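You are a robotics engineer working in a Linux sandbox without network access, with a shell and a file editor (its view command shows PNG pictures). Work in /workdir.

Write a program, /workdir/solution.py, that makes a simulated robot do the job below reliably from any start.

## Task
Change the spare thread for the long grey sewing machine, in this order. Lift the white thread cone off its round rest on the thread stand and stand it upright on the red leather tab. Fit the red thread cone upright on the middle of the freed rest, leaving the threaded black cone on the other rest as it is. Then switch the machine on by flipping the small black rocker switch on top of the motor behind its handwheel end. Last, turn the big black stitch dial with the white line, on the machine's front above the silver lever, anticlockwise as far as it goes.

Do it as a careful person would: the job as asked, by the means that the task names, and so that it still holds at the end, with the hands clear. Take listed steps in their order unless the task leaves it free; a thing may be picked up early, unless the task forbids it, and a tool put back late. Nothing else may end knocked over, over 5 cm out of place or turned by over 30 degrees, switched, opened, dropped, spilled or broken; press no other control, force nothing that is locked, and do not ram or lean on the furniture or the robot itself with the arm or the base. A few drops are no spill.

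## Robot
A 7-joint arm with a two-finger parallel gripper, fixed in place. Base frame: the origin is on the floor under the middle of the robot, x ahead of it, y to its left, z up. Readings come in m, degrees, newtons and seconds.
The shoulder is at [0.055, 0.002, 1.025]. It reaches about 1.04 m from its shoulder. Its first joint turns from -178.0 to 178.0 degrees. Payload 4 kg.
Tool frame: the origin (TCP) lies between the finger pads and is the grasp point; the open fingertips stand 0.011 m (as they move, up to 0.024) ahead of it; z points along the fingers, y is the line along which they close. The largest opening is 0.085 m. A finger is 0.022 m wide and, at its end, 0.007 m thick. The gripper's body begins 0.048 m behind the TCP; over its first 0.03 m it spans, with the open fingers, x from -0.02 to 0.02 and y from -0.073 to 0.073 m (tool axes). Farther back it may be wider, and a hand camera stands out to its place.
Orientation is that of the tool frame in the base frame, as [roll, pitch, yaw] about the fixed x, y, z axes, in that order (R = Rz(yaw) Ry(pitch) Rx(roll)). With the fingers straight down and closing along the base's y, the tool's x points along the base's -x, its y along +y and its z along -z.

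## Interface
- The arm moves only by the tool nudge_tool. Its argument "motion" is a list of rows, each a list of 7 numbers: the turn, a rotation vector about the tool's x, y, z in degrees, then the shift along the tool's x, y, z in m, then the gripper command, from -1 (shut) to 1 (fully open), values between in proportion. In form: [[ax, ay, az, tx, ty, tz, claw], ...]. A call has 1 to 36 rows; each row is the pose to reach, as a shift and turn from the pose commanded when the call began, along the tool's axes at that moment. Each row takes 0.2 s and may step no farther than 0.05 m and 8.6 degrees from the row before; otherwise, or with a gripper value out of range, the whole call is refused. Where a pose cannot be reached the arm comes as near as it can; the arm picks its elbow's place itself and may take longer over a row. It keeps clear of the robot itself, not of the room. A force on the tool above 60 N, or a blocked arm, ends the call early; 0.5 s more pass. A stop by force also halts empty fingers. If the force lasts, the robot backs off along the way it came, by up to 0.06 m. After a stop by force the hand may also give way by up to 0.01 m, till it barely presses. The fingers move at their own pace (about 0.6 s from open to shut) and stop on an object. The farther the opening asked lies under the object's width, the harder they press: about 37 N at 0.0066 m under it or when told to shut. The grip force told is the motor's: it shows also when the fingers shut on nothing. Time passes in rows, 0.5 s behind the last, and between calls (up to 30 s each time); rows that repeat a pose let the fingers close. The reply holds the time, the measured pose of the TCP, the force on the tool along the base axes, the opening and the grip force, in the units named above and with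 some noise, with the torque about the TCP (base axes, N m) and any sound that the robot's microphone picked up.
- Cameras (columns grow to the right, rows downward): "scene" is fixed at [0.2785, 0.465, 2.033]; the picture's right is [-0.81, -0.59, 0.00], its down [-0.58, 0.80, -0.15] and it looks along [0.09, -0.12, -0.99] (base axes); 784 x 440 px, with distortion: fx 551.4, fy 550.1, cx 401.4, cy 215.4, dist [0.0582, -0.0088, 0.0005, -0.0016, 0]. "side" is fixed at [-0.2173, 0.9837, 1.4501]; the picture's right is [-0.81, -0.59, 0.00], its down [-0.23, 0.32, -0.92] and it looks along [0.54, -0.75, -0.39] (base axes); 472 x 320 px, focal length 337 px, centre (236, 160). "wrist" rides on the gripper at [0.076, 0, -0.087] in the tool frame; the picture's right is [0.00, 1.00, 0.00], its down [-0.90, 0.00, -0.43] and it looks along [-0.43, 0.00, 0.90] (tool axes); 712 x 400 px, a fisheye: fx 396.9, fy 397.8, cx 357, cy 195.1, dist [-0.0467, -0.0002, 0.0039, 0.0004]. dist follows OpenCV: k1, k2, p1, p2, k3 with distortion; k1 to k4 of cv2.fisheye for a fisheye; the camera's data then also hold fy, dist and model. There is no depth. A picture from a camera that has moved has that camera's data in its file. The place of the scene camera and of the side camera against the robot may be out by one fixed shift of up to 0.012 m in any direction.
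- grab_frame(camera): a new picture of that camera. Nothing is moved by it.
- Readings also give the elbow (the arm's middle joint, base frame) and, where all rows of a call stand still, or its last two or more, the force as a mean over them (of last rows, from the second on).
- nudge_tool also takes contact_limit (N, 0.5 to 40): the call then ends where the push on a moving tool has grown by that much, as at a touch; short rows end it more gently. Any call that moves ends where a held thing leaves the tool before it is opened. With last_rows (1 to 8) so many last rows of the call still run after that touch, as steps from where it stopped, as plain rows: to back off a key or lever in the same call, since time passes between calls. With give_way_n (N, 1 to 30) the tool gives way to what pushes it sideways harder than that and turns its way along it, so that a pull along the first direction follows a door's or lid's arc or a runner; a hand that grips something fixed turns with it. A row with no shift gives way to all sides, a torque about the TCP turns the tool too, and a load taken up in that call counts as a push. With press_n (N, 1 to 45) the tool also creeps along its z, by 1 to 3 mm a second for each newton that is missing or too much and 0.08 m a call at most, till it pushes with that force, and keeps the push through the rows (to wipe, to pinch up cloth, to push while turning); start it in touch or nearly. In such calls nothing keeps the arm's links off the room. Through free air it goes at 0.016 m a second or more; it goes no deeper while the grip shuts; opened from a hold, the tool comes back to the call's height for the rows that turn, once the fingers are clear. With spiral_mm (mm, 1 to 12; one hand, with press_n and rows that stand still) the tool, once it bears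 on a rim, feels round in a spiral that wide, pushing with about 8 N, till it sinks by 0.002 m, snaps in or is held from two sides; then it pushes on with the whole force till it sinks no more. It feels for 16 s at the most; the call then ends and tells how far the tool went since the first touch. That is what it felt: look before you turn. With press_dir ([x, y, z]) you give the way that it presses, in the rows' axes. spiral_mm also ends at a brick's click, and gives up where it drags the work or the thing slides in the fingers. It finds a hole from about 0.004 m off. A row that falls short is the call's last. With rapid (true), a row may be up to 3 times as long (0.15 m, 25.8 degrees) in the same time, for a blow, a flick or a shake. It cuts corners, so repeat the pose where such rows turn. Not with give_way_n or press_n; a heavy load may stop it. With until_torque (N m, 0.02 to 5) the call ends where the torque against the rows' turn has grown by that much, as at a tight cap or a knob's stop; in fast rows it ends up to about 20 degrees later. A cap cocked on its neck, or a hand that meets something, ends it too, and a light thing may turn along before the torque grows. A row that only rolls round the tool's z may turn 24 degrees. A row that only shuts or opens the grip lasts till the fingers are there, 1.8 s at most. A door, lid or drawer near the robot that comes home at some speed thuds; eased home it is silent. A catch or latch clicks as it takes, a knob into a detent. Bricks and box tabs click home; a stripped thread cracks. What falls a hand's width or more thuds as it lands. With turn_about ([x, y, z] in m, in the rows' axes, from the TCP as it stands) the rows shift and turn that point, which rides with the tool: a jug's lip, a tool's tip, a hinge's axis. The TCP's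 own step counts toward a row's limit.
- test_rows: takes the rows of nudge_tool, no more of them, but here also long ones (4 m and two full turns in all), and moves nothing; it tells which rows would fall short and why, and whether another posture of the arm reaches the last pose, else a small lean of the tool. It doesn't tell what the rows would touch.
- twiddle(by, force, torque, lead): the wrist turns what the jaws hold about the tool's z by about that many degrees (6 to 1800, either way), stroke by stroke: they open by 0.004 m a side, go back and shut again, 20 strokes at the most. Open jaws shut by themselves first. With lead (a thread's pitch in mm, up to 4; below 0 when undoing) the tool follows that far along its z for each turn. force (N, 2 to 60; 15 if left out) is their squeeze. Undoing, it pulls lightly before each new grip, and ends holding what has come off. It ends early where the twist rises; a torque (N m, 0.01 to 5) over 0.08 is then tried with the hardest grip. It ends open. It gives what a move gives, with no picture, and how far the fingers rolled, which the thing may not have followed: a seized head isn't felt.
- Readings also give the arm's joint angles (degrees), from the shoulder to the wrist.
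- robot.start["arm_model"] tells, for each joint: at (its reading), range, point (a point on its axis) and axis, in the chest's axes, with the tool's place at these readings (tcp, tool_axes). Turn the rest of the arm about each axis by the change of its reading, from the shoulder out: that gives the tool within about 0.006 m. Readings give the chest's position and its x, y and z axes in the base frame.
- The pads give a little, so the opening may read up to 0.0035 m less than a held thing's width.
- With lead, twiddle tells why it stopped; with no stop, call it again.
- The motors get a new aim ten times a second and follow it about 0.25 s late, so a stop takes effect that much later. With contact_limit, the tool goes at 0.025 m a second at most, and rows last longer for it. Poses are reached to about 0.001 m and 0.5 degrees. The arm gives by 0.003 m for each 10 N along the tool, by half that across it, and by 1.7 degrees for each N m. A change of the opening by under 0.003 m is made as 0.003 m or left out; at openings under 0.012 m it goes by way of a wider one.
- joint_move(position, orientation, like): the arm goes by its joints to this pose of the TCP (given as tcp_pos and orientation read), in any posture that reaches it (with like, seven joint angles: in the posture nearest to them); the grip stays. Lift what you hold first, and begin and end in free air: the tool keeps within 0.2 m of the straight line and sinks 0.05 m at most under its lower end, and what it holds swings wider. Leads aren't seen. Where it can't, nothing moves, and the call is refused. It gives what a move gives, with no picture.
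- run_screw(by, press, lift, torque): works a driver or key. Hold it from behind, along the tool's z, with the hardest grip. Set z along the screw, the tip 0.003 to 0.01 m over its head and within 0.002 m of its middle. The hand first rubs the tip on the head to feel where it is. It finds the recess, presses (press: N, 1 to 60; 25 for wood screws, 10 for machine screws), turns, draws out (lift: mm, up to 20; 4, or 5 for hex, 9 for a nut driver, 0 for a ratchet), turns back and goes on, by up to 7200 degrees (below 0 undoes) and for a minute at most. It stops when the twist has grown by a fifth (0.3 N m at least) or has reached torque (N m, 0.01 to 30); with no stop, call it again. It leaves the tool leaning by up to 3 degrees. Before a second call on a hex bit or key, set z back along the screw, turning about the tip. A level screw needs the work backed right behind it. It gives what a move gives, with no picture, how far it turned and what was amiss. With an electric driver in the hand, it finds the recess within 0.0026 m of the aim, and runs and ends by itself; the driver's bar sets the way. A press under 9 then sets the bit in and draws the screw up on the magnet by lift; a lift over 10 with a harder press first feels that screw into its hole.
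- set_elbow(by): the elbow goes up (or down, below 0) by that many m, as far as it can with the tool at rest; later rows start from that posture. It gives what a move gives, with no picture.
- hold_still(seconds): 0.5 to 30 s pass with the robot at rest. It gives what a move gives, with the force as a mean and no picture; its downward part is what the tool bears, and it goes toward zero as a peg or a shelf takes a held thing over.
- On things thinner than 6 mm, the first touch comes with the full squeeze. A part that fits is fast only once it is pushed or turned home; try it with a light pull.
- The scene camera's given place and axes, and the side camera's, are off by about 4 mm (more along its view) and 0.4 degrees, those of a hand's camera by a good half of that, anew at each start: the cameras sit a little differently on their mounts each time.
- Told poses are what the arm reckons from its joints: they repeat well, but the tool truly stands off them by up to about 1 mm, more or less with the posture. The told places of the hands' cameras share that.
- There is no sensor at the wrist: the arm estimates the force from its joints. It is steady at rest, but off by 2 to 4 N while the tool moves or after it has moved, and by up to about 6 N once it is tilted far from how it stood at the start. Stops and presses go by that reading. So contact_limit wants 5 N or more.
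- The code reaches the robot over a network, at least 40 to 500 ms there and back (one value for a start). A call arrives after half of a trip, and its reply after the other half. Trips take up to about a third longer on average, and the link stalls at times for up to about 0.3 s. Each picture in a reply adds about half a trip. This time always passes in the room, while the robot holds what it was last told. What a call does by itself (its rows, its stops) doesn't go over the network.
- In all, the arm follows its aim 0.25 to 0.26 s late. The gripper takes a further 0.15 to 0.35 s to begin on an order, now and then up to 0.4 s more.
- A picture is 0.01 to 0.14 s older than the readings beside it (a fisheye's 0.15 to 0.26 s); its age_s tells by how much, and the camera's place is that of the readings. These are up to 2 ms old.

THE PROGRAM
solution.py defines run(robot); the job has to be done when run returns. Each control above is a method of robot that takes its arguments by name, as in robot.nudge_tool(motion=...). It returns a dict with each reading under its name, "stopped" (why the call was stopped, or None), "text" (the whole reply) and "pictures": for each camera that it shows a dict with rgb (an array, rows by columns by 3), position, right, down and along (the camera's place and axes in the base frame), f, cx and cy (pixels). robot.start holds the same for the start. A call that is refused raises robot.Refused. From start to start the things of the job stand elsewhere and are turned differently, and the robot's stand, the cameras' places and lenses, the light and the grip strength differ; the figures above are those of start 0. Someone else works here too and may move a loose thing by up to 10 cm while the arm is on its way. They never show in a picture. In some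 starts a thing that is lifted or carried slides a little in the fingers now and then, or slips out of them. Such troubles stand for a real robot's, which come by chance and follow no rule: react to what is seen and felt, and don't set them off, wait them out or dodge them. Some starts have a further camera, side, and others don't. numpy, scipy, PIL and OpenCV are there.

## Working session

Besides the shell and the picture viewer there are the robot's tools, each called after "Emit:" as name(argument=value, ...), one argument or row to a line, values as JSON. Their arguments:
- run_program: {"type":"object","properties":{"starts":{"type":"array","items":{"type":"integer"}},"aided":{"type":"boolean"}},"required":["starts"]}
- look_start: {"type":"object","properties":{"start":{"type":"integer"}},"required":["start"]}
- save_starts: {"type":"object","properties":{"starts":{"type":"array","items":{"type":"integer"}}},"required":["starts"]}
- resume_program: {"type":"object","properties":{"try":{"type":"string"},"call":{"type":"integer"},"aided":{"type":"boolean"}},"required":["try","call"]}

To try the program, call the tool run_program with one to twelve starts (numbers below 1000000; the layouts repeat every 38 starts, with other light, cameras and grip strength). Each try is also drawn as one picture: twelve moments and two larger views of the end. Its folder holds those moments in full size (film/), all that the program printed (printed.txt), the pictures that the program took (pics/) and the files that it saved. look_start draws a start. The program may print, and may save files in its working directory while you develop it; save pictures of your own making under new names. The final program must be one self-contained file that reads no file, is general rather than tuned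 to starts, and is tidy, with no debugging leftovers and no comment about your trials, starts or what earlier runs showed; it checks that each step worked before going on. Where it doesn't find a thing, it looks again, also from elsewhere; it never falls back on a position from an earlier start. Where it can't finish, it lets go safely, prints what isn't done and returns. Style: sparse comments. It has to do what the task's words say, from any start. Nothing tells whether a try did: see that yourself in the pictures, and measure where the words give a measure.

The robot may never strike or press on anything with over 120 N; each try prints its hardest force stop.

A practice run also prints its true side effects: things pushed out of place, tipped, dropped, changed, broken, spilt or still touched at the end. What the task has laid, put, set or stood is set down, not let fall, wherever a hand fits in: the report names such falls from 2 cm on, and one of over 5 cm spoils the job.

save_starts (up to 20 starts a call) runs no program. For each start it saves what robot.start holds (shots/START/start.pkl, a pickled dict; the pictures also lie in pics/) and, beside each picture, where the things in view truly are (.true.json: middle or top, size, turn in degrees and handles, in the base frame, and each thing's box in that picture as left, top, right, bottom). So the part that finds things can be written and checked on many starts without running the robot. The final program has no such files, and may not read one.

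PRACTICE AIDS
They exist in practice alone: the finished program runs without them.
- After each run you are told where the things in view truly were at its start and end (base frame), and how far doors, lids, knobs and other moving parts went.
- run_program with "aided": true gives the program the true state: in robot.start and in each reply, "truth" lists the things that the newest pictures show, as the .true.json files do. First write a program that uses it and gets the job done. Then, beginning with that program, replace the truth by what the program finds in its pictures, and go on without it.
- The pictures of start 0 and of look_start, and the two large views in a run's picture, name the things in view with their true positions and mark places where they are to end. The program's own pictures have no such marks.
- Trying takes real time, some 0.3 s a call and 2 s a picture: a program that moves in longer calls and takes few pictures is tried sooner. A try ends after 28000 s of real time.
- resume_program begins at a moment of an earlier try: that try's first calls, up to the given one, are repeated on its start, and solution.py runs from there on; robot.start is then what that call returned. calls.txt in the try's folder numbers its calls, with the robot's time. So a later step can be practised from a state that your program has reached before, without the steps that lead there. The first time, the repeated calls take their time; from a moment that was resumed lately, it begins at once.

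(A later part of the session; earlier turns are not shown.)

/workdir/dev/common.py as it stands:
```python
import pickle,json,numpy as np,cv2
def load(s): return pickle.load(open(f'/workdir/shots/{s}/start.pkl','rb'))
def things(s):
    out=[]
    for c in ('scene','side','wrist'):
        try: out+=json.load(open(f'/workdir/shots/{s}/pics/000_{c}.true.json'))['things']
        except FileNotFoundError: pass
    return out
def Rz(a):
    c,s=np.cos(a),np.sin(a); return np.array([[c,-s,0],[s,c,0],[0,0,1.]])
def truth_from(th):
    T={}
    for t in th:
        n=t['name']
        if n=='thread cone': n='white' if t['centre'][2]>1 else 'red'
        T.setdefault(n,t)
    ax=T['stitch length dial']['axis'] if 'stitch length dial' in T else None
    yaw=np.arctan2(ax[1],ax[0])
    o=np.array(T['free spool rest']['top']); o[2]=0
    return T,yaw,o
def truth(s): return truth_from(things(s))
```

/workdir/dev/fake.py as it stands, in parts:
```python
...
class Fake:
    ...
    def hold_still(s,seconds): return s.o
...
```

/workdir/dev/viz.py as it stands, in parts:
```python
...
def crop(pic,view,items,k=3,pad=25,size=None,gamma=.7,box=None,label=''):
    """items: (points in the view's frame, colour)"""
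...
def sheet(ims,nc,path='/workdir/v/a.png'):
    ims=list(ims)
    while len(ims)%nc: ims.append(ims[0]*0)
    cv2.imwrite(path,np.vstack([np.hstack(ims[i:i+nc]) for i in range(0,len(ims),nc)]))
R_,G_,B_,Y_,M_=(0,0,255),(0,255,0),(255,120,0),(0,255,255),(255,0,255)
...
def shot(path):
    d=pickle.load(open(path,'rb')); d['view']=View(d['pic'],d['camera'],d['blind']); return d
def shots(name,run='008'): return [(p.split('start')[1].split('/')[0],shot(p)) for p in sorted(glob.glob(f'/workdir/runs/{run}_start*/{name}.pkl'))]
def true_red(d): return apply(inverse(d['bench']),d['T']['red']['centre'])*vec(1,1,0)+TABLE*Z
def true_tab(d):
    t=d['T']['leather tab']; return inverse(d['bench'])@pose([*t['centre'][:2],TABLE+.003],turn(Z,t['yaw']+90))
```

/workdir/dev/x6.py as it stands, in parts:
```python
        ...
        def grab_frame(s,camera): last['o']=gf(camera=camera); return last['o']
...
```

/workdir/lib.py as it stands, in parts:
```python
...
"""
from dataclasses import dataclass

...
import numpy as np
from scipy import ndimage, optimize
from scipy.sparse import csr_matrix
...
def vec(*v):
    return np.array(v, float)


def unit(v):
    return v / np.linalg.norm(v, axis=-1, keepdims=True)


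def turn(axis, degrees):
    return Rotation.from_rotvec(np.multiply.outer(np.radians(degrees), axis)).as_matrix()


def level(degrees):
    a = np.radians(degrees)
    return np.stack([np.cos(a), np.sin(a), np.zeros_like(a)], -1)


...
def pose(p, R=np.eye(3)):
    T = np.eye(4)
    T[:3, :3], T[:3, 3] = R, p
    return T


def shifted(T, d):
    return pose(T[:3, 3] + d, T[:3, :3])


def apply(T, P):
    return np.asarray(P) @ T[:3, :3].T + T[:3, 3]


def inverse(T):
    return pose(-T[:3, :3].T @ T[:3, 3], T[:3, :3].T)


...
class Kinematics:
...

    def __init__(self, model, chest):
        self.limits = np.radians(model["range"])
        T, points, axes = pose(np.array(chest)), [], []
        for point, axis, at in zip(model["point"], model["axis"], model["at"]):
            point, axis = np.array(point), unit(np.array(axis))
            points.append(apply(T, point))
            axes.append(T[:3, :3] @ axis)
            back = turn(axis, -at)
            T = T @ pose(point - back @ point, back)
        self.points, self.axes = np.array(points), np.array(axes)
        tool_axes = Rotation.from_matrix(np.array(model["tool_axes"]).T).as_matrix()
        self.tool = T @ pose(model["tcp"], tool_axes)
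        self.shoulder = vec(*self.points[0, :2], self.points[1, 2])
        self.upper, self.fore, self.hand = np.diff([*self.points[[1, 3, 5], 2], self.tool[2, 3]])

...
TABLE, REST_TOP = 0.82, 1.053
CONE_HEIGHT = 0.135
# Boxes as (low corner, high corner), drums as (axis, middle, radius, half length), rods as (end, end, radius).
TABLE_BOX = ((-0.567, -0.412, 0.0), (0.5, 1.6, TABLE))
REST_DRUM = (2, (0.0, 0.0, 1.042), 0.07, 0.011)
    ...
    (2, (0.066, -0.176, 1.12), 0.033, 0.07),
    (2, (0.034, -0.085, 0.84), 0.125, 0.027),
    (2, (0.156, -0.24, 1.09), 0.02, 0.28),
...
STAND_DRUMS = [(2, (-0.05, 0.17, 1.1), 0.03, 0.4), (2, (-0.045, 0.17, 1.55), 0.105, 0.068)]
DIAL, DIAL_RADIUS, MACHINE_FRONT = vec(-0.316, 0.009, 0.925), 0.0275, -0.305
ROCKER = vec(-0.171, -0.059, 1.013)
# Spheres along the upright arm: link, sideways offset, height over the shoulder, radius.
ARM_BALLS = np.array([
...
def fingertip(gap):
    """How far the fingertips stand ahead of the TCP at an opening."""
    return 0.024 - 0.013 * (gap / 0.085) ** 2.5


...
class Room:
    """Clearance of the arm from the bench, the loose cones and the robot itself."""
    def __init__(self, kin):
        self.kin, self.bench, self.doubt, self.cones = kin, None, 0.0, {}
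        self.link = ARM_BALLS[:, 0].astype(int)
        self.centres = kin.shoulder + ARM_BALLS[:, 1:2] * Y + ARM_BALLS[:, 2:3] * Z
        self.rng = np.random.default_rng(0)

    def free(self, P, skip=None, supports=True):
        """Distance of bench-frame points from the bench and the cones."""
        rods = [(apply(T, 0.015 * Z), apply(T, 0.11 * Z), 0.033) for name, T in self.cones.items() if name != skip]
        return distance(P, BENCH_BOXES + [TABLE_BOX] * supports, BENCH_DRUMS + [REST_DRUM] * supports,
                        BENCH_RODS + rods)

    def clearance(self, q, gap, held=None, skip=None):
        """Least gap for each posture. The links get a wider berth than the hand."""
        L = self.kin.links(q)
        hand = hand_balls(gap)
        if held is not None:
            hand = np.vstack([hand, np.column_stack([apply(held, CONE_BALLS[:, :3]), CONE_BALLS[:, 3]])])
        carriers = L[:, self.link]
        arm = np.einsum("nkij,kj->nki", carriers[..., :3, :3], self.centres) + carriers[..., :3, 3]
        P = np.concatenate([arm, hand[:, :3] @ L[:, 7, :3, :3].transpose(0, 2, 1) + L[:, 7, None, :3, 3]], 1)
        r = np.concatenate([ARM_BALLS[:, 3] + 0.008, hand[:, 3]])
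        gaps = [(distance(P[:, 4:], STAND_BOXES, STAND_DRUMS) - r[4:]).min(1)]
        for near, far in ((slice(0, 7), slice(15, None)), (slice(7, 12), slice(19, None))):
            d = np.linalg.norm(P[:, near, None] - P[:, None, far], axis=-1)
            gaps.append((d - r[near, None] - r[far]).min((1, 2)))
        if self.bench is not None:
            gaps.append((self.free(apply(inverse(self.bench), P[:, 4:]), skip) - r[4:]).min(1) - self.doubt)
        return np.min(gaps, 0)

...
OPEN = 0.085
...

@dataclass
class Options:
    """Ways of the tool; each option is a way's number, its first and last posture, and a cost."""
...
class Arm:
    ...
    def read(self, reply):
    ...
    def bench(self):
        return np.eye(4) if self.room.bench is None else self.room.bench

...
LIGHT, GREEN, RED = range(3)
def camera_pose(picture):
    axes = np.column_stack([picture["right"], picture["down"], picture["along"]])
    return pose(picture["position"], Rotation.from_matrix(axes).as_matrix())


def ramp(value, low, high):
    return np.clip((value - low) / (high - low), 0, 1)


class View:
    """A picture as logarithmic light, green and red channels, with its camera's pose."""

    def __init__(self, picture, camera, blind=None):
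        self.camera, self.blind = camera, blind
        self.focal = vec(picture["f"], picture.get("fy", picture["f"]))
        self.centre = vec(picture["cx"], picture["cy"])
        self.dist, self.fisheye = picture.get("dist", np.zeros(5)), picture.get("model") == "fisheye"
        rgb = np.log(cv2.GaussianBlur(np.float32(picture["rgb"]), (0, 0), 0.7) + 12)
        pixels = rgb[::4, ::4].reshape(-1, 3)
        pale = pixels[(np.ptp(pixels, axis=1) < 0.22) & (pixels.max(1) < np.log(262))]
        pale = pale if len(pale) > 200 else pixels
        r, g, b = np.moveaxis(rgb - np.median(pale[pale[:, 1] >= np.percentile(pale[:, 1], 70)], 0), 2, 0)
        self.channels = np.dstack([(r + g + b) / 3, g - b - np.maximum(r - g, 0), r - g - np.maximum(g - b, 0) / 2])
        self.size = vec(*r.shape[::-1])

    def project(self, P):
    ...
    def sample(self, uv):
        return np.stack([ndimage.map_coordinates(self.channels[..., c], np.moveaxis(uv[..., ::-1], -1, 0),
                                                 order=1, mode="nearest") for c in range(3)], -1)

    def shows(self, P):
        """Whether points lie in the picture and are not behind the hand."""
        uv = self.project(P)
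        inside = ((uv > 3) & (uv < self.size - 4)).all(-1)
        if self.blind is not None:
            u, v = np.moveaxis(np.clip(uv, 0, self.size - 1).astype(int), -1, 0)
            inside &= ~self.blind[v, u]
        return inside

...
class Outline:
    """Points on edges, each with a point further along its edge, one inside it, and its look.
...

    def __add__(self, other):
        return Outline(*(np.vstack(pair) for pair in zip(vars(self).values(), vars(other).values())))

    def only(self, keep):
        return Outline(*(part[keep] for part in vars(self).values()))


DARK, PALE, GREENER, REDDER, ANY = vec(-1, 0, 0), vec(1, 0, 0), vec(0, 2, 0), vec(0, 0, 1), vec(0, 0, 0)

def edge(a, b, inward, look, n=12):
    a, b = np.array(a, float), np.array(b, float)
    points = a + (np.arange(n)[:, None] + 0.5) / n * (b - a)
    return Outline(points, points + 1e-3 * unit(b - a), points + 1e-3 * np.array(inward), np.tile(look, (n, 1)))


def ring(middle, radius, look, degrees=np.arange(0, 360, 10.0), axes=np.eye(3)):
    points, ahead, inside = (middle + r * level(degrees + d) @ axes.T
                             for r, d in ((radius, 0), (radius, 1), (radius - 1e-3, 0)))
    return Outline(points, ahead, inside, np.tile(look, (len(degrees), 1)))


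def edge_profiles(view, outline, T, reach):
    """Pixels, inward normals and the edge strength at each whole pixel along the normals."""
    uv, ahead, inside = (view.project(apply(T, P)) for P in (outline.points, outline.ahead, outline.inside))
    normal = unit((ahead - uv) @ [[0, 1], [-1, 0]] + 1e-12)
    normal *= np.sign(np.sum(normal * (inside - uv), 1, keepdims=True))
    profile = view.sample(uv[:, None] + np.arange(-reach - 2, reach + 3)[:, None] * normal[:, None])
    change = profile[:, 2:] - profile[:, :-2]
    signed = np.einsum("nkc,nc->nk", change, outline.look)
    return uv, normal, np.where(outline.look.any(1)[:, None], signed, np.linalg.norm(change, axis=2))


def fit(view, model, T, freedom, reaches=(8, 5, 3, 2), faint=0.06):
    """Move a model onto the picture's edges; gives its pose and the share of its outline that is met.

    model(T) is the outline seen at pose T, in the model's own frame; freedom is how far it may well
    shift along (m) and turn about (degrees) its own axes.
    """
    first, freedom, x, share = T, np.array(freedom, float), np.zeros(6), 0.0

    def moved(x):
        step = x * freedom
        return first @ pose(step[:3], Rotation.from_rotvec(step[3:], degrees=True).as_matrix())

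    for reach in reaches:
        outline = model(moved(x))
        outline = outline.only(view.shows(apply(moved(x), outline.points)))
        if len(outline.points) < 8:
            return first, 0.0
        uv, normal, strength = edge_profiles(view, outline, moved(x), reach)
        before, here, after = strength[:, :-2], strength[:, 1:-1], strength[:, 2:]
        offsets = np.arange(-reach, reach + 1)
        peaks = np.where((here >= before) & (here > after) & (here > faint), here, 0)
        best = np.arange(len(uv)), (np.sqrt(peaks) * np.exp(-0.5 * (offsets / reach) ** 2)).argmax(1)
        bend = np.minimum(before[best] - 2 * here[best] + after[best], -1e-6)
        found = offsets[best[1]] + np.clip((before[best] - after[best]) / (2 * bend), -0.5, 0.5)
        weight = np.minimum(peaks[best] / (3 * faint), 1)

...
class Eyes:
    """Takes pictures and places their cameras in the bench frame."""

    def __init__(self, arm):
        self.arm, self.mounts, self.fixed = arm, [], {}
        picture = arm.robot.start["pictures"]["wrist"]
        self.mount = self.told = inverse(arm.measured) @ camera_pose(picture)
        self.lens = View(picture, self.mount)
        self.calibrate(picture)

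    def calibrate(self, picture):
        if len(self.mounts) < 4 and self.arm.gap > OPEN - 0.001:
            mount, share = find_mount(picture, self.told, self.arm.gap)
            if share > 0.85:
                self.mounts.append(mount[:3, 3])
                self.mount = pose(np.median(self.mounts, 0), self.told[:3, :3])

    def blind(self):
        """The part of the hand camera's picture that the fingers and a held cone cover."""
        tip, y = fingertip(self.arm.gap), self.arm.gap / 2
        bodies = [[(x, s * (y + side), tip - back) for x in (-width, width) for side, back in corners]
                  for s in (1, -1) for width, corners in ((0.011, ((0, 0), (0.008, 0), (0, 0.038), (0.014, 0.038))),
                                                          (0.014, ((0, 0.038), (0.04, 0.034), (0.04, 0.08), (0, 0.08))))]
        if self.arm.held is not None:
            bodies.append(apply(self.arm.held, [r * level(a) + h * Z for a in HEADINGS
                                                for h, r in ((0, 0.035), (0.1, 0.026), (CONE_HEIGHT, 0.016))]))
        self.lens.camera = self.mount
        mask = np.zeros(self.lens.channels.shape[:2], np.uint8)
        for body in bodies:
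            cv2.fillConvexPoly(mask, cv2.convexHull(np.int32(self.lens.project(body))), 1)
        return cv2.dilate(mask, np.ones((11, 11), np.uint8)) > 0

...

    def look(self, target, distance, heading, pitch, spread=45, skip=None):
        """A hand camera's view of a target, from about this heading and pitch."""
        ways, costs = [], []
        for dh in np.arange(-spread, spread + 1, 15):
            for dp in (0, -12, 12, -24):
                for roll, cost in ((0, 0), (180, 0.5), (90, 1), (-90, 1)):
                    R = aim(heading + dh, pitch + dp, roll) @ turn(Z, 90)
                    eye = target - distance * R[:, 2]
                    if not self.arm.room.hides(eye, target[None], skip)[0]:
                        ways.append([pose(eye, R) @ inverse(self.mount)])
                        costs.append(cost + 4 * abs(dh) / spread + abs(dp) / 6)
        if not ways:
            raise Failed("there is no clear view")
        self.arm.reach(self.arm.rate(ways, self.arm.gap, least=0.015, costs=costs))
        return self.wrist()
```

```bash
cd /workdir && python3 - <<'EOF'
s=open('src/c_room.py').read()
s=s.replace("TABLE_BOX = ((-0.567, -0.412, 0.0), (0.5, 1.6, TABLE))","TABLE_BOX = ((-0.573, -0.421, 0.0), (0.5, 1.6, TABLE))")
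s=s.replace("(2, (0.034, -0.085, 0.84), 0.125, 0.027)","(2, (0.032, -0.088, 0.84), 0.128, 0.027)")
s=s.replace("DIAL, DIAL_RADIUS, MACHINE_FRONT = vec(-0.316, 0.009, 0.925), 0.0275, -0.305\nROCKER = vec(-0.171, -0.059, 1.013)\n","")
open('src/c_room.py','w').write(s)
s=open('src/e_view.py').read()
s=s.replace('''    def __init__(self, picture, camera, blind=None):
        self.camera, self.blind = camera, blind
''','''    def __init__(self, picture, camera):
        self.camera = camera
''').replace('''        self.size = vec(*r.shape[::-1])
''','''        self.size, self.blind = vec(*r.shape[::-1]), np.zeros(r.shape, bool)

    def without(self, *bodies):
        """The same view, blind to what the convex bodies (sets of points) cover."""
        mask = np.zeros(self.blind.shape, np.uint8)
        for body in bodies:
            cv2.fillConvexPoly(mask, cv2.convexHull(np.int32(self.project(body))), 1)
        view = copy(self)
        view.blind = self.blind | (cv2.dilate(mask, np.ones((7, 7), np.uint8)) > 0)
        return view

    def eye(self, T):
        return apply(inverse(T), self.camera[:3, 3])
''')
old=s[s.index("    def shows(self, P):"):s.index("@dataclass\nclass Outline")]
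s=s.replace(old,'''    def read(self, P):
        """The colours at points, and whether they lie in the picture's free part."""
        uv = self.project(P)
        u, v = np.moveaxis(np.clip(np.rint(uv), 0, self.size - 1).astype(int), -1, 0)
        return self.channels[v, u], ((uv > 3) & (uv < self.size - 4)).all(-1) & ~self.blind[v, u]


''')
s=s.replace('''    def __add__(self, other):
        return Outline(*(np.vstack(pair) for pair in zip(vars(self).values(), vars(other).values())))

''','')
s=s.replace('''def edge(a, b,''','''def joined(*outlines):
    return Outline(*(np.vstack(parts) for parts in zip(*(vars(o).values() for o in outlines))))


def edge(a, b,''')
s=s.replace('''def edge_profiles(''','''def oblong(middle, a, b, look, n=10):
    """The straight parts of a level rectangle with half sides a and b."""
    return joined(*(edge(middle + s * u - 0.75 * v, middle + s * u + 0.75 * v, -s * unit(u), look, n)
                    for u, v in ((a * X, b * Y), (b * Y, a * X)) for s in (1, -1)))


def edge_profiles(''')
s=s.replace("def fit(view, model, T, freedom, reaches=(8, 5, 3, 2), faint=0.06):","def fit(view, model, T, freedom, reaches=(8, 5, 3, 2), faint=0.06, needed=0.5):")
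s=s.replace('''    model(T) is the outline seen at pose T, in the model's own frame; freedom is how far it may well
    shift along (m) and turn about (degrees) its own axes.''','''    model(eye) is the outline seen from an eye, both in the model's own frame; freedom is how far it
    may well shift along (m) and turn about (degrees) its own axes; the needed share must be in view.''')
s=s.replace('''        outline = model(moved(x))
        outline = outline.only(view.shows(apply(moved(x), outline.points)))
        if len(outline.points) < 8:
            return first, 0.0
''','''        outline = model(view.eye(moved(x)))
        shown = view.read(apply(moved(x), outline.points))[1]
        if shown.mean() < needed:
            return first, 0.0
        outline = outline.only(shown)
''')
open('src/e_view.py','w').write(s)
s=open('src/a_geom.py').read()
s=s.replace("from dataclasses import dataclass","from copy import copy\nfrom dataclasses import dataclass").replace("from scipy import ndimage, optimize","from scipy import ndimage")
s=s.replace('''def apply(T, P):
    return np.asarray(P) @ T[:3, :3].T + T[:3, 3]
''','''def apply(T, P):
    return np.asarray(P) @ T[:3, :3].T + T[:3, 3]


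def apply_each(poses, P):
    return P @ poses[:, :3, :3].transpose(0, 2, 1) + poses[:, None, :3, 3]
''')
open('src/a_geom.py','w').write(s)
s=open('src/c_room.py').read()
s=s.replace("hand[:, :3] @ L[:, 7, :3, :3].transpose(0, 2, 1) + L[:, 7, None, :3, 3]]","apply_each(L[:, 7], hand[:, :3])]")
open('src/c_room.py','w').write(s)
EOF
cat > src/f_find.py <<'EOF'


STRIP_X, STRIP_Y = (-0.572, 0.5), (-0.42, -0.267)
ROLL, ROLL_RADIUS = vec(0.031, -0.0915, TABLE), 0.124
OTHER_REST = vec(0.066, -0.176, REST_TOP)
TAB = vec(0.055, 0.03, 0.003)  # half length, half width, thickness
ROCKER = vec(-0.171, -0.059, 1.013)
DIAL, DIAL_RADIUS, DIAL_DEPTH = vec(-0.325, 0.009, 0.925), 0.0275, 0.02
CONE_RADII = {"white": (0.0272, 0.0198), "red": (0.0293, 0.0223)}  # at the heights of CONE_LEVELS
CONE_LEVELS, FLANGE = (0.015, 0.095), 0.033
CONE_HULL = np.vstack([r * level(np.arange(0, 360, 15)) + h * Z
                       for h, r in ((0, FLANGE), (0.105, 0.024), (CONE_HEIGHT, 0.014))])


def finger_outline(gap):
    tip, parts = fingertip(OPEN), []
    for s in (1, -1):
        y = s * gap / 2
        parts += [edge((0.0083, y + s * 0.001, tip), (0.0083, y + s * 0.006, tip), -Z, DARK, 10),
                  edge((0.007, y, tip), (-0.008, y, tip), -Z, DARK),
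                  edge((-0.011, y, tip - 0.003), (-0.011, y, tip - 0.034), X, DARK, 20)]
    return joined(*parts)


def bench_outline(eye):
    (x0, x1), (y0, y1) = STRIP_X, STRIP_Y
    few = np.arange(0, 360, 30.0)
    return joined(edge((x0, y0, TABLE), (x1, y0, TABLE), Y, GREENER, 30),
                  edge((x0, y1, TABLE), (x1, y1, TABLE), -Y, GREENER, 50),
                  edge((x0, y0, TABLE), (x0, y1, TABLE), X, GREENER),
                  edge((x0 + 0.002, y1, TABLE), (x0 + 0.002, 0.1, TABLE), X, PALE, 20),
                  ring(ROLL, ROLL_RADIUS, DARK, np.arange(150, 300, 5.0)),
                  ring(vec(0.0375, -0.0705, 0.865), 0.0143, DARK, few),
                  ring(vec(-0.2441, -0.0118, 1.037), 0.0102, DARK, few),
                  ring(vec(-0.2487, 0.0132, 1.037), 0.0133, DARK, few),
                  ring(vec(-0.2526, -0.2015, 0.9835), 0.0068, DARK, few, turn(X, 90)),
                  ring(REST_TOP * Z, 0.0564, DARK, few), ring(OTHER_REST, 0.0564, DARK, few))


def cone_outline(name, eye):
    (h0, h1), (r0, r1) = CONE_LEVELS, CONE_RADII[name]
    facing = np.degrees(np.arctan2(eye[1], eye[0]))
    half = np.degrees(np.arccos(np.clip((r0 + (r1 - r0) * (eye[2] - h0) / (h1 - h0)) / np.hypot(*eye[:2]), -1, 1)))
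    front = facing + np.linspace(-half, half, 24)
    parts = [ring(0.001 * Z, FLANGE, ANY, front if eye[2] > 0 else np.arange(0, 360, 15.0))]
    if half < 150:
        parts += [edge(r0 * side + h0 * Z, r1 * side + h1 * Z, -side, REDDER if name == "red" else ANY, 14)
                  for side in level(facing + vec(half, -half))]
    if eye[2] > CONE_HEIGHT + 0.02:
        parts.append(ring(CONE_HEIGHT * Z, 0.01, DARK, np.arange(0, 360, 24.0)))
    else:
        parts.append(ring(CONE_HEIGHT * Z, 0.012, ANY, front[::3]))
    if name == "red":
        parts += [ring(0.0108 * Z, 0.029, REDDER * np.sign(eye[2] + 1), front[2:-2:2]),
                  ring(0.1217 * Z, 0.0131, -REDDER, front[2:-2:2])]
    return joined(*parts)


def find_mount(picture, told, gap):
    """The hand camera's pose on the tool, from where the open fingers show."""
    view, outline = View(picture, told), finger_outline(gap)
    tries = [fit(view, lambda eye: outline, pose(d), (0.003, 0.003, 0.003, 0, 0, 0), (12, 8, 4, 2), 0.1)
             for d in (0 * Y, 0.003 * Y, -0.003 * Y)]
    T, share = max(tries, key=lambda t: t[1])
    return inverse(T) @ told if share > 0.85 else None


def find_bench(view):
    """The bench's rough pose, from its green strip and its dark webbing roll."""
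    floor, patch = (np.stack([*np.meshgrid(a, a), np.zeros((len(a), len(a)))], -1)
                    for a in (np.arange(-160, 161) * 0.01, np.arange(-80, 81) * 0.01))
    colours, shown = view.read(floor + TABLE * Z)
    green = np.float32(ramp(colours[..., GREEN], 0.1, 0.22) * shown)
    dark = np.float32(ramp(-colours[..., LIGHT], 0.4, 0.75) * shown)
    best = 0.42, None
    for yaw in range(0, 360, 3):
        x, y, _ = np.moveaxis(patch @ turn(Z, yaw), -1, 0)
        off_strip = np.maximum.reduce([STRIP_X[0] - x, x - STRIP_X[1], STRIP_Y[0] - y, y - STRIP_Y[1]])
        off_roll = np.hypot(x - ROLL[0], y - ROLL[1]) - ROLL_RADIUS
        score = 0
        for seen, off, weight in ((green, off_strip, 0.7), (dark, off_roll, 0.3)):
            inner, outer = off < 0, (off > 0) & (off < 0.06)
            score += weight * cv2.filter2D(seen, -1, np.float32(inner / inner.sum() - outer / outer.sum()))
        if score.max() > best[0]:
            best = score.max(), pose(floor.reshape(-1, 3)[score.argmax()], turn(Z, yaw))
    return best[1]


def fit_bench(view, guess, freedom, spread=0.0):
    tries = [fit(view, bench_outline, shifted(guess, d), freedom, (12, 8, 5, 3, 2), needed=0.2)
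             for d in spread * np.array([0 * X, X, -X, Y, -Y])[:5 if spread else 1]]
    T, share = max(tries, key=lambda t: t[1])
    return T if share > 0.45 else None


def placings(points, turns):
    poses = np.tile(np.eye(4), (len(points), len(turns), 1, 1))
    poses[..., :3, :3], poses[..., :3, 3] = turns, points[:, None]
    return poses.reshape(-1, 4, 4)


def grid(middle, radius, step):
    a = np.arange(-round(radius / step), round(radius / step) + 1) * step
    points = np.stack([*np.meshgrid(a, a), np.zeros((len(a), len(a)))], -1).reshape(-1, 3)
    return middle + points[np.linalg.norm(points, axis=1) <= radius]


def peaks(poses, scores, count, least):
    """The best poses that are not alike."""
    scores, marks = scores.copy(), apply_each(poses, 0.05 * np.eye(3)).reshape(len(poses), 9)
    for _ in range(count):
        if len(scores) and scores.max() > least:
            k = scores.argmax()
            yield poses[k]
            scores[np.linalg.norm(marks - marks[k], axis=1) < 0.03] = 0


def coloured(name, colours):
    if name == "red":
        return ramp(colours[..., RED], 0.25, 0.45)
    return ramp(colours[..., LIGHT], -0.8, -0.5) * ramp(-np.abs(colours[..., 1:]).max(-1), -0.22, -0.14)


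def find_cone(view, name, feet, lying=False):
    """The pose of a cone whose foot's middle is near one of the given points on a support."""
    if lying:
        slope = np.degrees(np.arctan((FLANGE - CONE_RADII[name][1]) / 0.107))
        poses = placings(feet + FLANGE * Z, turn(Z, np.arange(0, 360, 12)) @ turn(Y, 90 + slope))
    else:
        poses = placings(feet, [np.eye(3)])
    colours, shown = view.read(apply_each(poses, vec(0, 0, 0.06)[None])[:, 0])
    poses = poses[shown]
    eyes = np.einsum("nij,ni->nj", poses[:, :3, :3], view.camera[:3, 3] - poses[:, :3, 3])
    facing = poses.copy()
    facing[:, :3, :3] = poses[:, :3, :3] @ turn(Z, np.degrees(np.arctan2(eyes[:, 1], eyes[:, 0])))
    pairs = [(r * level(s * 45) + h * Z, (r + 0.008) * s * Y + h * Z) for s in (1, -1)
             for h in (0.02, 0.045, 0.07, 0.095) for r in [np.interp(h, CONE_LEVELS, CONE_RADII[name])]]
    pairs += [(0.026 * level(a) + 0.025 * Z, 0.041 * level(a) - 0.008 * lying * Z) for a in (-60, -20, 20, 60)]
    pairs += [(vec(0.021, 0, 0.095), vec(0, 0, CONE_HEIGHT + 0.008 * lying))] * 2
    (inner, shown), (outer, _) = (view.read(apply_each(facing, np.array(P))) for P in zip(*pairs))
    scores = (shown * coloured(name, inner) * ramp(np.linalg.norm(inner - outer, axis=2), 0.02, 0.15)).mean(1)
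    freedom = (0.001, 0.01, 0.01, 6, 1, 0) if lying else (0.01, 0.01, 0, 0, 0, 0)
    best = None, 0.55
    for guess in peaks(poses, scores, 6, 0.25):
        T, share = fit(view, lambda eye: cone_outline(name, eye), guess, freedom, reaches(view, guess), 0.04, 0.6)
        if share > best[1]:
            best = T, share
    return best


def reaches(view, T, size=0.008):
    """Search lengths in pixels for a guess that may be off by a size."""
    first = int(np.clip(size * view.focal[0] / np.linalg.norm(view.eye(T)), 3, 16))
    return first, max(3, first // 2), 3, 2


def find_tab(view, middles, needed=0.6):
    colours, shown = view.read(middles)
    red = middles[shown & (coloured("red", colours) > 0.5)]
    if not len(red):
        return None, 0
    poses = placings(middles[cdist(middles, red).min(1) < 0.04], turn(Z, np.arange(0, 180, 10)))
    inside = np.array([(x, y, 0) for x in np.linspace(-0.047, 0.047, 6) for y in (-0.022, 0, 0.022)])
    (inner, seen_in), (outer, seen_out) = (view.read(apply_each(poses, P)) for P in (
        inside, oblong(0 * Z, TAB[0] + 0.007, TAB[1] + 0.007, ANY, 4).points))
    leather = coloured("red", inner) * ramp(-inner[..., RED], -0.9, -0.75)
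    scores = (seen_in * (2 * leather - 1)).mean(1) - (seen_out * coloured("red", outer)).mean(1)
    outline = oblong(0 * Z, TAB[0] - 0.0015, TAB[1] - 0.0015, REDDER)
    best = None, 0.6
    for guess in peaks(poses, scores, 3, 0.15):
        T, share = fit(view, lambda eye: outline, guess, (0.01, 0.01, 0, 0, 0, 8), reaches(view, guess), needed=needed)
        if share > best[1]:
            best = T, share
    return best


def find_near(view, outline, place, freedom, needed=0.5):
    """The place of a fixed part, searched for round where it belongs on the bench."""
    across = np.eye(3)[np.argsort(freedom)[1:]] * 0.005
    tries = [fit(view, outline, pose(place + d), (*freedom, 0, 0, 0), reaches(view, pose(place), 0.005), needed=needed)
             for d in (0 * X, *across, *-across)]
    T, share = max(tries, key=lambda t: t[1])
    return (T[:3, 3] if share > 0.55 else None), share


def find_rest(view):
    outline = joined(ring(vec(-0.001, 0, -0.0012), 0.0564, DARK), ring(vec(-0.001, 0, -0.0046), 0.0668, ANY))
    return find_near(view, lambda eye: outline, REST_TOP * Z, (0.006, 0.006, 0), 0.4)


def find_rocker(view):
    outline = oblong(vec(-0.0003, 0.0006, 0.0005), 0.0125, 0.0094, DARK)
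    return find_near(view, lambda eye: outline, ROCKER, (0.006, 0.006, 0))


def find_dial(view):
    """The middle of the dial's face."""
    def outline(eye):
        degrees, axes = np.arange(0, 360, 5.0), turn(Y, 90)
        rear = level(degrees) @ axes.T @ unit(eye) > 0.1
        return joined(ring(0 * X, 0.0266, DARK, degrees[~rear], axes), ring(0.016 * X, 0.0275, DARK, degrees[rear], axes))
    return find_near(view, outline, DIAL, (0, 0.006, 0.006))


def read_dial(view, face):
    """How many degrees the white line stands anticlockwise of the top."""
    degrees = np.arange(-180, 180, 0.5)
    spokes = face + np.linspace(0.012, 0.023, 12)[:, None, None] * (turn(-X, degrees) @ Z)
    light = view.sample(view.project(spokes))[..., LIGHT].mean(0)
    light = np.clip(light - (np.median(light) + light.max()) / 2, 0, None)
    off = (degrees - degrees[light.argmax()] + 180) % 360 - 180
    if light.max() < 0.15 or light[np.abs(off) > 15].any():
        return None
    return degrees[light.argmax()] + np.average(off, weights=light)
EOF
python3 - <<'EOF'
s=open('/workdir/src/g_eyes.py').read()
old=s[s.index("    def __init__"):s.index("    def look(")]
new='''    def __init__(self, arm):
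        self.arm, self.mounts = arm, []
        picture = arm.robot.start["pictures"]["wrist"]
        self.mount = self.told = inverse(arm.measured) @ camera_pose(picture)
        self.calibrate(picture)

    def calibrate(self, picture):
        if len(self.mounts) < 3 and self.arm.gap > OPEN - 0.001:
            mount = find_mount(picture, self.told, self.arm.gap)
            if mount is not None:
                self.mounts.append(mount[:3, 3])
                self.mount = pose(np.median(self.mounts, 0), self.told[:3, :3])

    def grab(self, camera):
        return self.arm.robot.grab_frame(camera=camera)["pictures"][camera]

    def wrist(self):
        """The hand camera's view, without what the fingers cover."""
        self.arm.read(self.arm.robot.hold_still(seconds=0.5))
        picture, tool = self.grab("wrist"), self.arm.tool
        self.calibrate(picture)
        tip, y = fingertip(self.arm.gap), self.arm.gap / 2
        pad, link = ((0, 0), (0.009, 0), (0, 0.038), (0.016, 0.038)), ((0, 0.038), (0.035, 0.038), (0.035, 0.08), (0, 0.08))
        return View(picture, tool @ self.mount).without(*(
            apply(tool, [(x, s * (y + side), tip - back) for x in (-0.012, 0.012) for side, back in corners])
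            for s in (1, -1) for corners in (pad, link)))

'''
open('/workdir/src/g_eyes.py','w').write(s.replace(old,new))
s=open('/workdir/dev/viz.py').read()
s=s.replace("d['view']=View(d['pic'],d['camera'],d['blind']); return d","d['view']=View(d['pic'],d['camera']); d['view'].blind=d['blind']; return d")
open('/workdir/dev/viz.py','w').write(s)
EOF
cat > dev/t10.py <<'EOF'
from viz import *
import time
room=Room.__new__(Room); room.cones={}
def table(step,z=TABLE):
    P=grid(vec(-.25,-.2,z),.45,step); return P[(P[:,0]>-.57)&(P[:,1]>-.42)&(room.free(P+.01*Z,supports=False)>.015)]
def e(T,p): return 'None' if T is None else str((np.asarray(T)[:3,3] if np.ndim(T)==2 else T)[:3].__sub__(p).__mul__(1000).round().astype(int)).replace(' ',',')
def things(v,red,tab):
    C,s1=find_cone(v,'red',table(.005))
    Tb,s2=find_tab(v if C is None else v.without(apply(C,CONE_HULL)),table(.006,TABLE+.003))
    return f"red {e(C,red)} {s1:.2f} tab {e(Tb,tab[:3,3])} {s2:.2f}"
if 'w' in sys.argv:
  for (s,d),(_,w),(_,r),(_,sw),(_,di) in zip(*(shots(n) for n in('over','white','red','switch','dial'))):
    F=fit_bench(d['view'],pose([.018,-.018,0],turn(Z,1)),(.02,.02,0,0,0,2),.015)
    C,s1=find_cone(w['view'],'white',grid(REST_TOP*Z,.05,.004)); R,s2=find_rest(w['view'].without(apply(C,CONE_HULL)))
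    C2,s3=find_cone(r['view'],'red',grid(true_red(r)+.002,.13,.005)*vec(1,1,0)+TABLE*Z); K,s4=find_rocker(sw['view']); D,s5=find_dial(di['view'])
    print(s,e(apply(F,[-.2,-.2,0]),[-.2,-.2,0]),np.degrees(F[1,0]).round(1),things(d['view'],true_red(d),true_tab(d)),f"| W {e(C,REST_TOP*Z)} {s1:.2f} rest {e(R,REST_TOP*Z)} {s2:.2f} R {e(C2,true_red(r))} {s3:.2f} sw {e(K,ROCKER)} {s4:.2f} di {e(D,DIAL)} {s5:.2f} {read_dial(di['view'],D):.1f}")
if 's' in sys.argv:
  for s in range(40):
    o=common.load(s); T,yaw,org=common.truth(s); B=pose(org,turn(Z,np.degrees(yaw))); d=dict(T=T,bench=B)
    p=o['pictures']['scene']; cam=camera_pose(p); v=View(p,cam); R=find_bench(v); F=fit_bench(v,R,(.015,.015,.008,.4,.4,2))
    v.camera=inverse(F)@cam; t=time.time()
    print(s,things(v,true_red(d),true_tab(d)).replace(',,',','),end=' | ' if s%2==0 else '\n')
  print(time.time()-t)
EOF
cat src/[a-g]*.py > lib.py; python3 dev/t10.py w s | sed 's/,,*/,/g; s/\[,/[/g'
```

```text
0 [0,0,0] 0.3 red None 0.55 tab [-1,-1,0] 1.00 | W [-1,0,0] 0.84 rest [0,0,0] 0.96 R [0,-1,0] 0.89 sw [0,0,0] 1.00 di [0,0,0] 0.89 0.3
17 [0,0,0] 0.1 red None 0.55 tab None 0.60 | W [1,1,0] 0.90 rest [1,1,0] 0.84 R [3,-1,0] 0.83 sw [1,4,0] 0.93 di [0,0,1] 0.88 -0.4
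2 [8,1,0] 0.1 red [-2,1,0] 0.68 tab None 0.60 | W [0,0,0] 0.91 rest [1,0,0] 0.95 R [0,0,0] 0.92 sw [1,0,0] 0.95 di [0,0,0] 0.88 0.4
21 [1,0,0] -0.3 red None 0.55 tab [0,0,0] 1.00 | W [0,-1,0] 0.70 rest [1,-1,0] 0.96 R [0,0,0] 0.77 sw [0,0,0] 0.90 di [0,0,-1] 0.86 -0.3
24 [1,-2,0] -0.0 red [0,-1,0] 0.83 tab [0,-1,0] 1.00 | W [0,0,0] 0.93 rest [0,0,0] 0.93 R [0,0,0] 0.86 sw [0,0,0] 0.93 di [0,0,0] 0.79 -0.1
26 [0,-1,0] 0.1 red None 0.55 tab [0,-2,0] 1.00 | W [-1,-1,0] 0.84 rest [0,-1,0] 0.80 R [0,-1,0] 0.97 sw [0,-1,0] 0.93 di [0,0,1] 0.85 0.2
35 [0,1,0] -0.2 red None 0.55 tab [-1,2,0] 1.00 | W [-1,0,0] 0.94 rest [0,0,0] 0.89 R [0,0,0] 0.91 sw [0,0,0] 0.90 di [0,0,0] 0.89 -0.2
7 [-1,1,0] 0.3 red None 0.55 tab [-1,1,0] 1.00 | W [-1,1,0] 0.87 rest [0,1,0] 0.89 R [0,0,0] 0.83 sw [-1,0,0] 0.95 di [0,0,0] 0.90 0.5
0 red None 0.55 tab [-1,1,0] 1.00 | 1 red [0,-1,0] 0.90 tab None 0.60
2 red None 0.55 tab [-1,1,0] 1.00 | 3 red None 0.55 tab [0,1,0] 1.00
4 red None 0.55 tab [-1,0,0] 1.00 | 5 red None 0.55 tab [2,1,0] 1.00
6 red None 0.55 tab [0,0,0] 1.00 | 7 red None 0.55 tab [0,0,0] 1.00
8 red None 0.55 tab [-1,0,0] 1.00 | 9 red None 0.55 tab [0,0,0] 1.00
10 red [-242,120,0] 0.61 tab None 0.60 | 11 red [-309,93,0] 0.61 tab None 0.60
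12 red [0,1,0] 0.64 tab [0,-1,0] 1.00 | 13 red [4,1,0] 0.78 tab [0,0,0] 1.00
14 red [0,-2,0] 0.86 tab [-1,0,0] 1.00 | 15 red [4,-5,0] 0.59 tab [-1,0,0] 1.00
16 red None 0.55 tab [0,0,0] 1.00 | 17 red [-1,2,0] 0.68 tab [-1,0,0] 1.00
18 red [-183,0,0] 0.55 tab None 0.60 | 19 red [-75,114,0] 0.60 tab None 0.60
20 red None 0.55 tab [0,1,0] 1.00 | 21 red [-221,164,0] 0.59 tab None 0.60
22 red None 0.55 tab [-1,0,0] 1.00 | 23 red [-155,116,0] 0.56 tab None 0.60
24 red None 0.55 tab [0,0,0] 1.00 | 25 red None 0.55 tab [-1,0,0] 1.00
26 red None 0.55 tab [0,0,0] 1.00 | 27 red [2,6,0] 0.60 tab [0,0,0] 1.00
28 red None 0.55 tab [-1,1,0] 0.93 | 29 red [-184,-40,0] 0.57 tab None 0.60
30 red None 0.55 tab [1,2,0] 0.72 | 31 red None 0.55 tab [-1,1,0] 1.00
32 red [-157,130,0] 0.61 tab None 0.60 | 33 red None 0.55 tab [-1,0,0] 0.82
34 red [-296,37,0] 0.56 tab None 0.60 | 35 red [-158,117,0] 0.56 tab None 0.60
36 red None 0.55 tab [0,0,0] 1.00 | 37 red [-1,3,0] 0.60 tab [-2,1,0] 1.00
38 red [0,1,0] 0.76 tab [0,-1,0] 1.00 | 39 red None 0.55 tab [-1,0,0] 1.00
0.19521856307983398
```

```bash
cd /workdir && python3 - <<'EOF'
import sys; sys.path.insert(0,'dev')
from viz import *
ims=[]
def show(p,v,red,s):
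    T=pose(red); o=cone_outline('red',v.eye(T)); F,sh=fit(v,lambda e:cone_outline('red',e),T,(.01,.01,0,0,0,0),reaches(v,T),.04,.6)
    ims.append(crop(p,v,[(apply(T,o.points),G_)],pad=8,size=(250,250),label=f'{s} {sh:.2f}',gamma=1))
for s,d in shots('over')[:6]: show(d['pic'],d['view'],true_red(d),s)
for s in (0,2,3,4,10,11,19,21,24,26,32,35):
    o=common.load(s); T,yaw,org=common.truth(s); B=pose(org,turn(Z,np.degrees(yaw))); d=dict(T=T,bench=B)
    p=o['pictures']['scene']; cam=camera_pose(p); v=View(p,cam); F=fit_bench(v,B,(.015,.015,.008,.4,.4,2)); v.camera=inverse(F)@cam; show(p,v,true_red(d),s)
sheet(ims,6)
EOF
```

```text
(no output)
```

View /workdir/v/a.png

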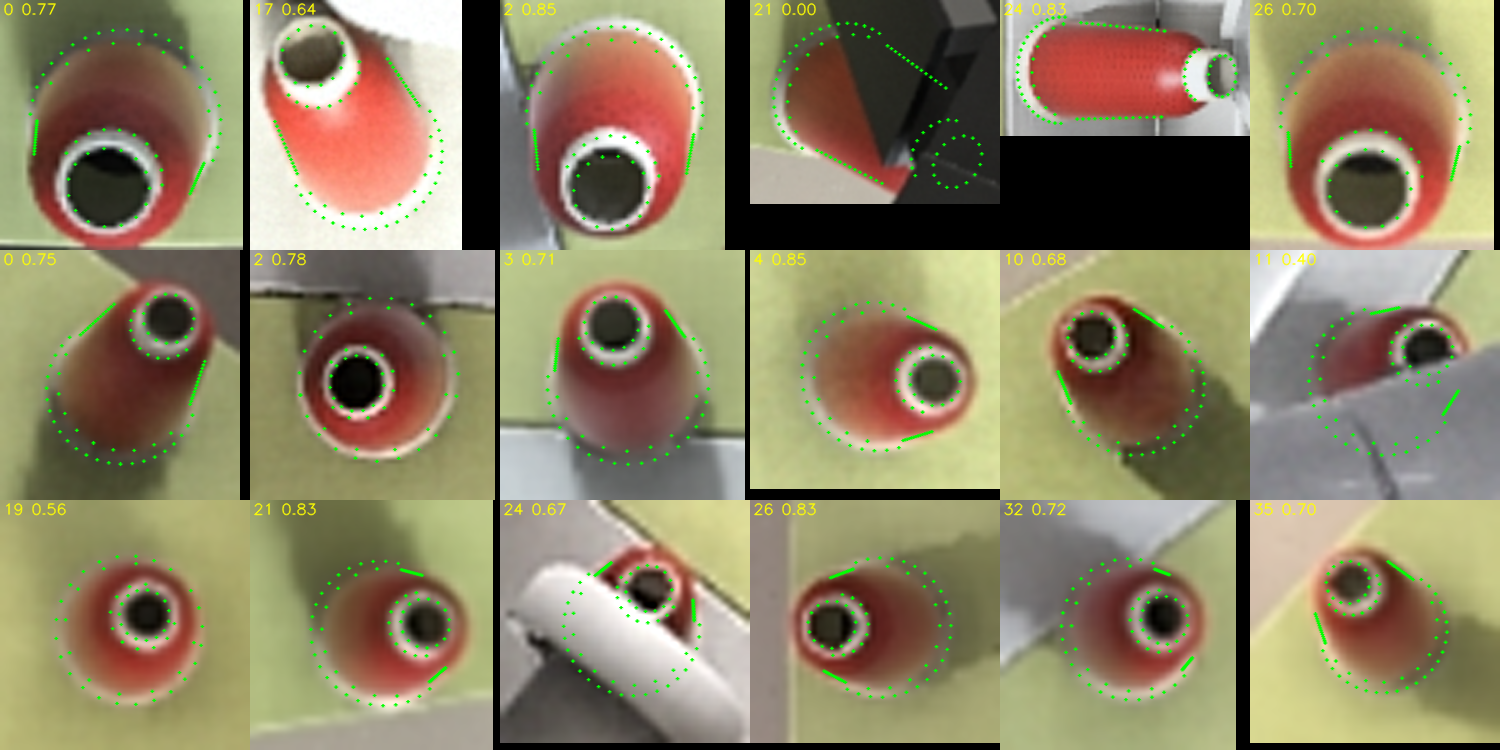

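```bash
cd /workdir && python3 - <<'EOF'
s=open('src/f_find.py').read()
old=s[s.index("    parts = [ring(0.001 * Z, FLANGE"):s.index("def find_mount")]
new='''    steep, body = eye[2] > 4 * np.hypot(*eye[:2]), REDDER if name == "red" else ANY
    parts = [ring(0.001 * Z, FLANGE, ANY, front if eye[2] > 0 else np.arange(0, 360, 15.0))]
    if steep:
        parts.append(ring(0.103 * Z, r1 - 0.0005, body, facing + np.arange(120, 241, 10.0)))
    if half < 150:
        parts += [edge(r0 * side + h0 * Z, r1 * side + h1 * Z, -side, body, 5 if steep else 14)
                  for side in level(facing + vec(half, -half))]
    if eye[2] > CONE_HEIGHT + 0.02:
        parts.append(ring(CONE_HEIGHT * Z, 0.01, DARK, np.arange(0, 360, 20.0)))
    else:
        parts.append(ring(CONE_HEIGHT * Z, 0.012, ANY, front[::3]))
    if name == "red":
        parts.append(ring(0.1217 * Z, 0.0131, -REDDER, front[1:-1:2]))
        if not steep:
            parts.append(ring(0.0108 * Z, 0.029, REDDER, front[2:-2:2]))
    return joined(*parts)


'''
s=s.replace(old,new)
old=s[s.index("    pairs = [(r * level(s * 45)"):s.index("def reaches(")]
new='''    pairs = [(r * level(s * 45) + h * Z, (r + 0.008) * s * Y + h * Z) for s in (1, -1)
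             for h in (0.035, 0.055, 0.075, 0.095) for r in [np.interp(h, CONE_LEVELS, CONE_RADII[name])]]
    pairs += [(0.018 * level(a) + 0.108 * Z, (CONE_HEIGHT + 0.008 * lying) * Z) for a in (-90, -45, 0, 45, 90)]
    if name == "white" or lying:
        pairs += [(0.026 * level(a) + 0.025 * Z, 0.041 * level(a) - 0.008 * lying * Z) for a in (-60, -20, 20, 60)]
    (inner, shown), (outer, _) = (view.read(apply_each(facing, np.array(P))) for P in zip(*pairs))
    scores = (shown * coloured(name, inner) * ramp(np.linalg.norm(inner - outer, axis=2), 0.02, 0.15)).mean(1)
    freedom = (0.001, 0.01, 0.01, 6, 1, 0) if lying else (0.01, 0.01, 0, 0, 0, 0)
    best = None, 0.55
    for guess in peaks(poses, scores, 10, 0.25):
        T, share = fit(view, lambda eye: cone_outline(name, eye), guess, freedom, reaches(view, guess), 0.04, 0.6)
        if share > best[1] and (lying or hollow(view, T)):
            best = T, share
    return best


def hollow(view, T):
    """Whether a standing cone's top shows a pale rim round a darker hole."""
    around = level(np.arange(0, 360, 30))
    rim, hole = (view.sample(view.project(apply(T, r * around + CONE_HEIGHT * Z))) for r in (0.0112, 0.004))
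    return np.mean((rim[:, LIGHT] > hole[:, LIGHT].mean() + 0.12) & (rim[:, RED] < 0.4)) > 0.65


'''
s=s.replace(old,new)
s=s.replace("    outline = oblong(vec(-0.0003, 0.0006, 0.0005), 0.0125, 0.0094, DARK)\n","    outline = joined(oblong(vec(-0.0003, 0.0006, 0.0005), 0.0125, 0.0094, DARK),\n                     oblong(vec(0.0039, 0.0002, 0.005), 0.0024, 0.0009, PALE, 4))\n")
s=s.replace("across = np.eye(3)[np.argsort(freedom)[1:]] * 0.005","across = np.eye(3)[np.argsort(freedom)[1:]] * 0.004").replace("reaches(view, pose(place), 0.005)","reaches(view, pose(place), 0.003)")
open('src/f_find.py','w').write(s)
EOF
cat src/[a-g]*.py > lib.py; python3 dev/t10.py w s | sed 's/,,*/,/g; s/\[,/[/g; s/ tab \[[^]]*\] 1.00/ T/g; s/ red//g' | awk 'NR<=8{print;next}{printf "%s | ",$0}'
```

```text
0 [0,0,0] 0.3 [0,0,0] 0.91 T | W [-1,0,0] 0.86 rest [0,0,0] 0.95 R None 0.55 sw [0,0,0] 1.00 di [0,0,0] 0.90 -0.2
17 [0,0,0] 0.1 [0,1,0] 0.66 tab None 0.60 | W [1,1,0] 0.87 rest [1,1,0] 0.84 R None 0.55 sw [1,0,0] 0.93 di [0,0,1] 0.86 -0.4
2 [8,1,0] 0.1 [2,0,0] 0.96 tab None 0.60 | W [0,0,0] 0.91 rest [1,0,0] 0.95 R [0,0,0] 0.93 sw [1,0,0] 0.96 di [0,0,0] 0.93 -0.1
21 [1,0,0] -0.3 None 0.55 T | W [0,-1,0] 0.69 rest [1,-1,0] 0.96 R None 0.55 sw [0,0,0] 0.93 di [0,0,-1] 0.88 -0.2
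24 [1,-2,0] -0.0 [0,-1,0] 0.84 T | W [-1,0,0] 0.91 rest [0,-1,0] 0.91 R [0,0,0] 0.87 sw [0,0,0] 0.95 di [0,0,0] 0.79 -0.0
26 [0,-1,0] 0.1 [-1,-1,0] 0.82 T | W [-1,-1,0] 0.81 rest [-1,0,0] 0.91 R [0,-1,0] 0.97 sw [0,0,0] 0.95 di [0,0,1] 0.85 0.2
35 [0,1,0] -0.2 [-1,1,0] 0.97 T | W [-1,0,0] 0.93 rest [0,0,0] 0.89 R None 0.55 sw [0,0,0] 0.93 di [0,0,0] 0.88 -0.2
7 [-1,1,0] 0.3 None 0.55 T | W [-1,1,0] 0.86 rest [0,1,0] 0.93 R None 0.55 sw [-1,0,0] 0.96 di [0,0,0] 0.88 0.5
0 [-1,1,0] 0.74 T | 1 [-1,-2,0] 0.82 tab None 0.60 | 2 [-1,0,0] 0.82 T | 3 [0,0,0] 0.78 T | 4 [2,1,0] 0.70 T | 5 [-4,-1,0] 0.68 T | 6 [0,1,0] 0.62 T | 7 [0,0,0] 0.69 T | 8 [0,0,0] 0.67 T | 9 [0,-2,0] 0.74 T | 10 None 0.55 T | 11 None 0.55 T | 12 [0,-1,0] 0.82 T | 13 [0,-1,0] 0.80 T | 14 [0,-2,0] 0.84 T | 15 [-2,1,0] 0.82 T | 16 [0,-1,0] 0.68 T | 17 [-2,1,0] 0.66 T | 18 [-1,0,0] 0.84 T | 19 [1,0,0] 0.73 T | 20 [-1,0,0] 0.82 T | 21 [1,-1,0] 0.80 T | 22 [0,0,0] 0.78 T | 23 [1,-1,0] 0.92 T | 24 None 0.55 T | 25 [-1,-1,0] 0.74 T | 26 [0,-1,0] 0.86 T | 27 [0,-1,0] 0.93 T | 28 None 0.55 tab [-1,1,0] 0.93 | 29 [-1,-2,0] 0.86 T | 30 [0,-1,0] 0.83 tab [1,2,0] 0.72 | 31 None 0.55 T | 32 [0,1,0] 0.72 T | 33 [1,-1,0] 0.71 tab [-1,0,0] 0.82 | 34 [-2,-1,0] 0.79 T | 35 [-1,-2,0] 0.78 T | 36 [0,-1,0] 0.78 T | 37 [-3,2,0] 0.74 T | 38 [1,-1,0] 0.63 T | 39 None 0.55 T | 0.23199748992919922 | 
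```

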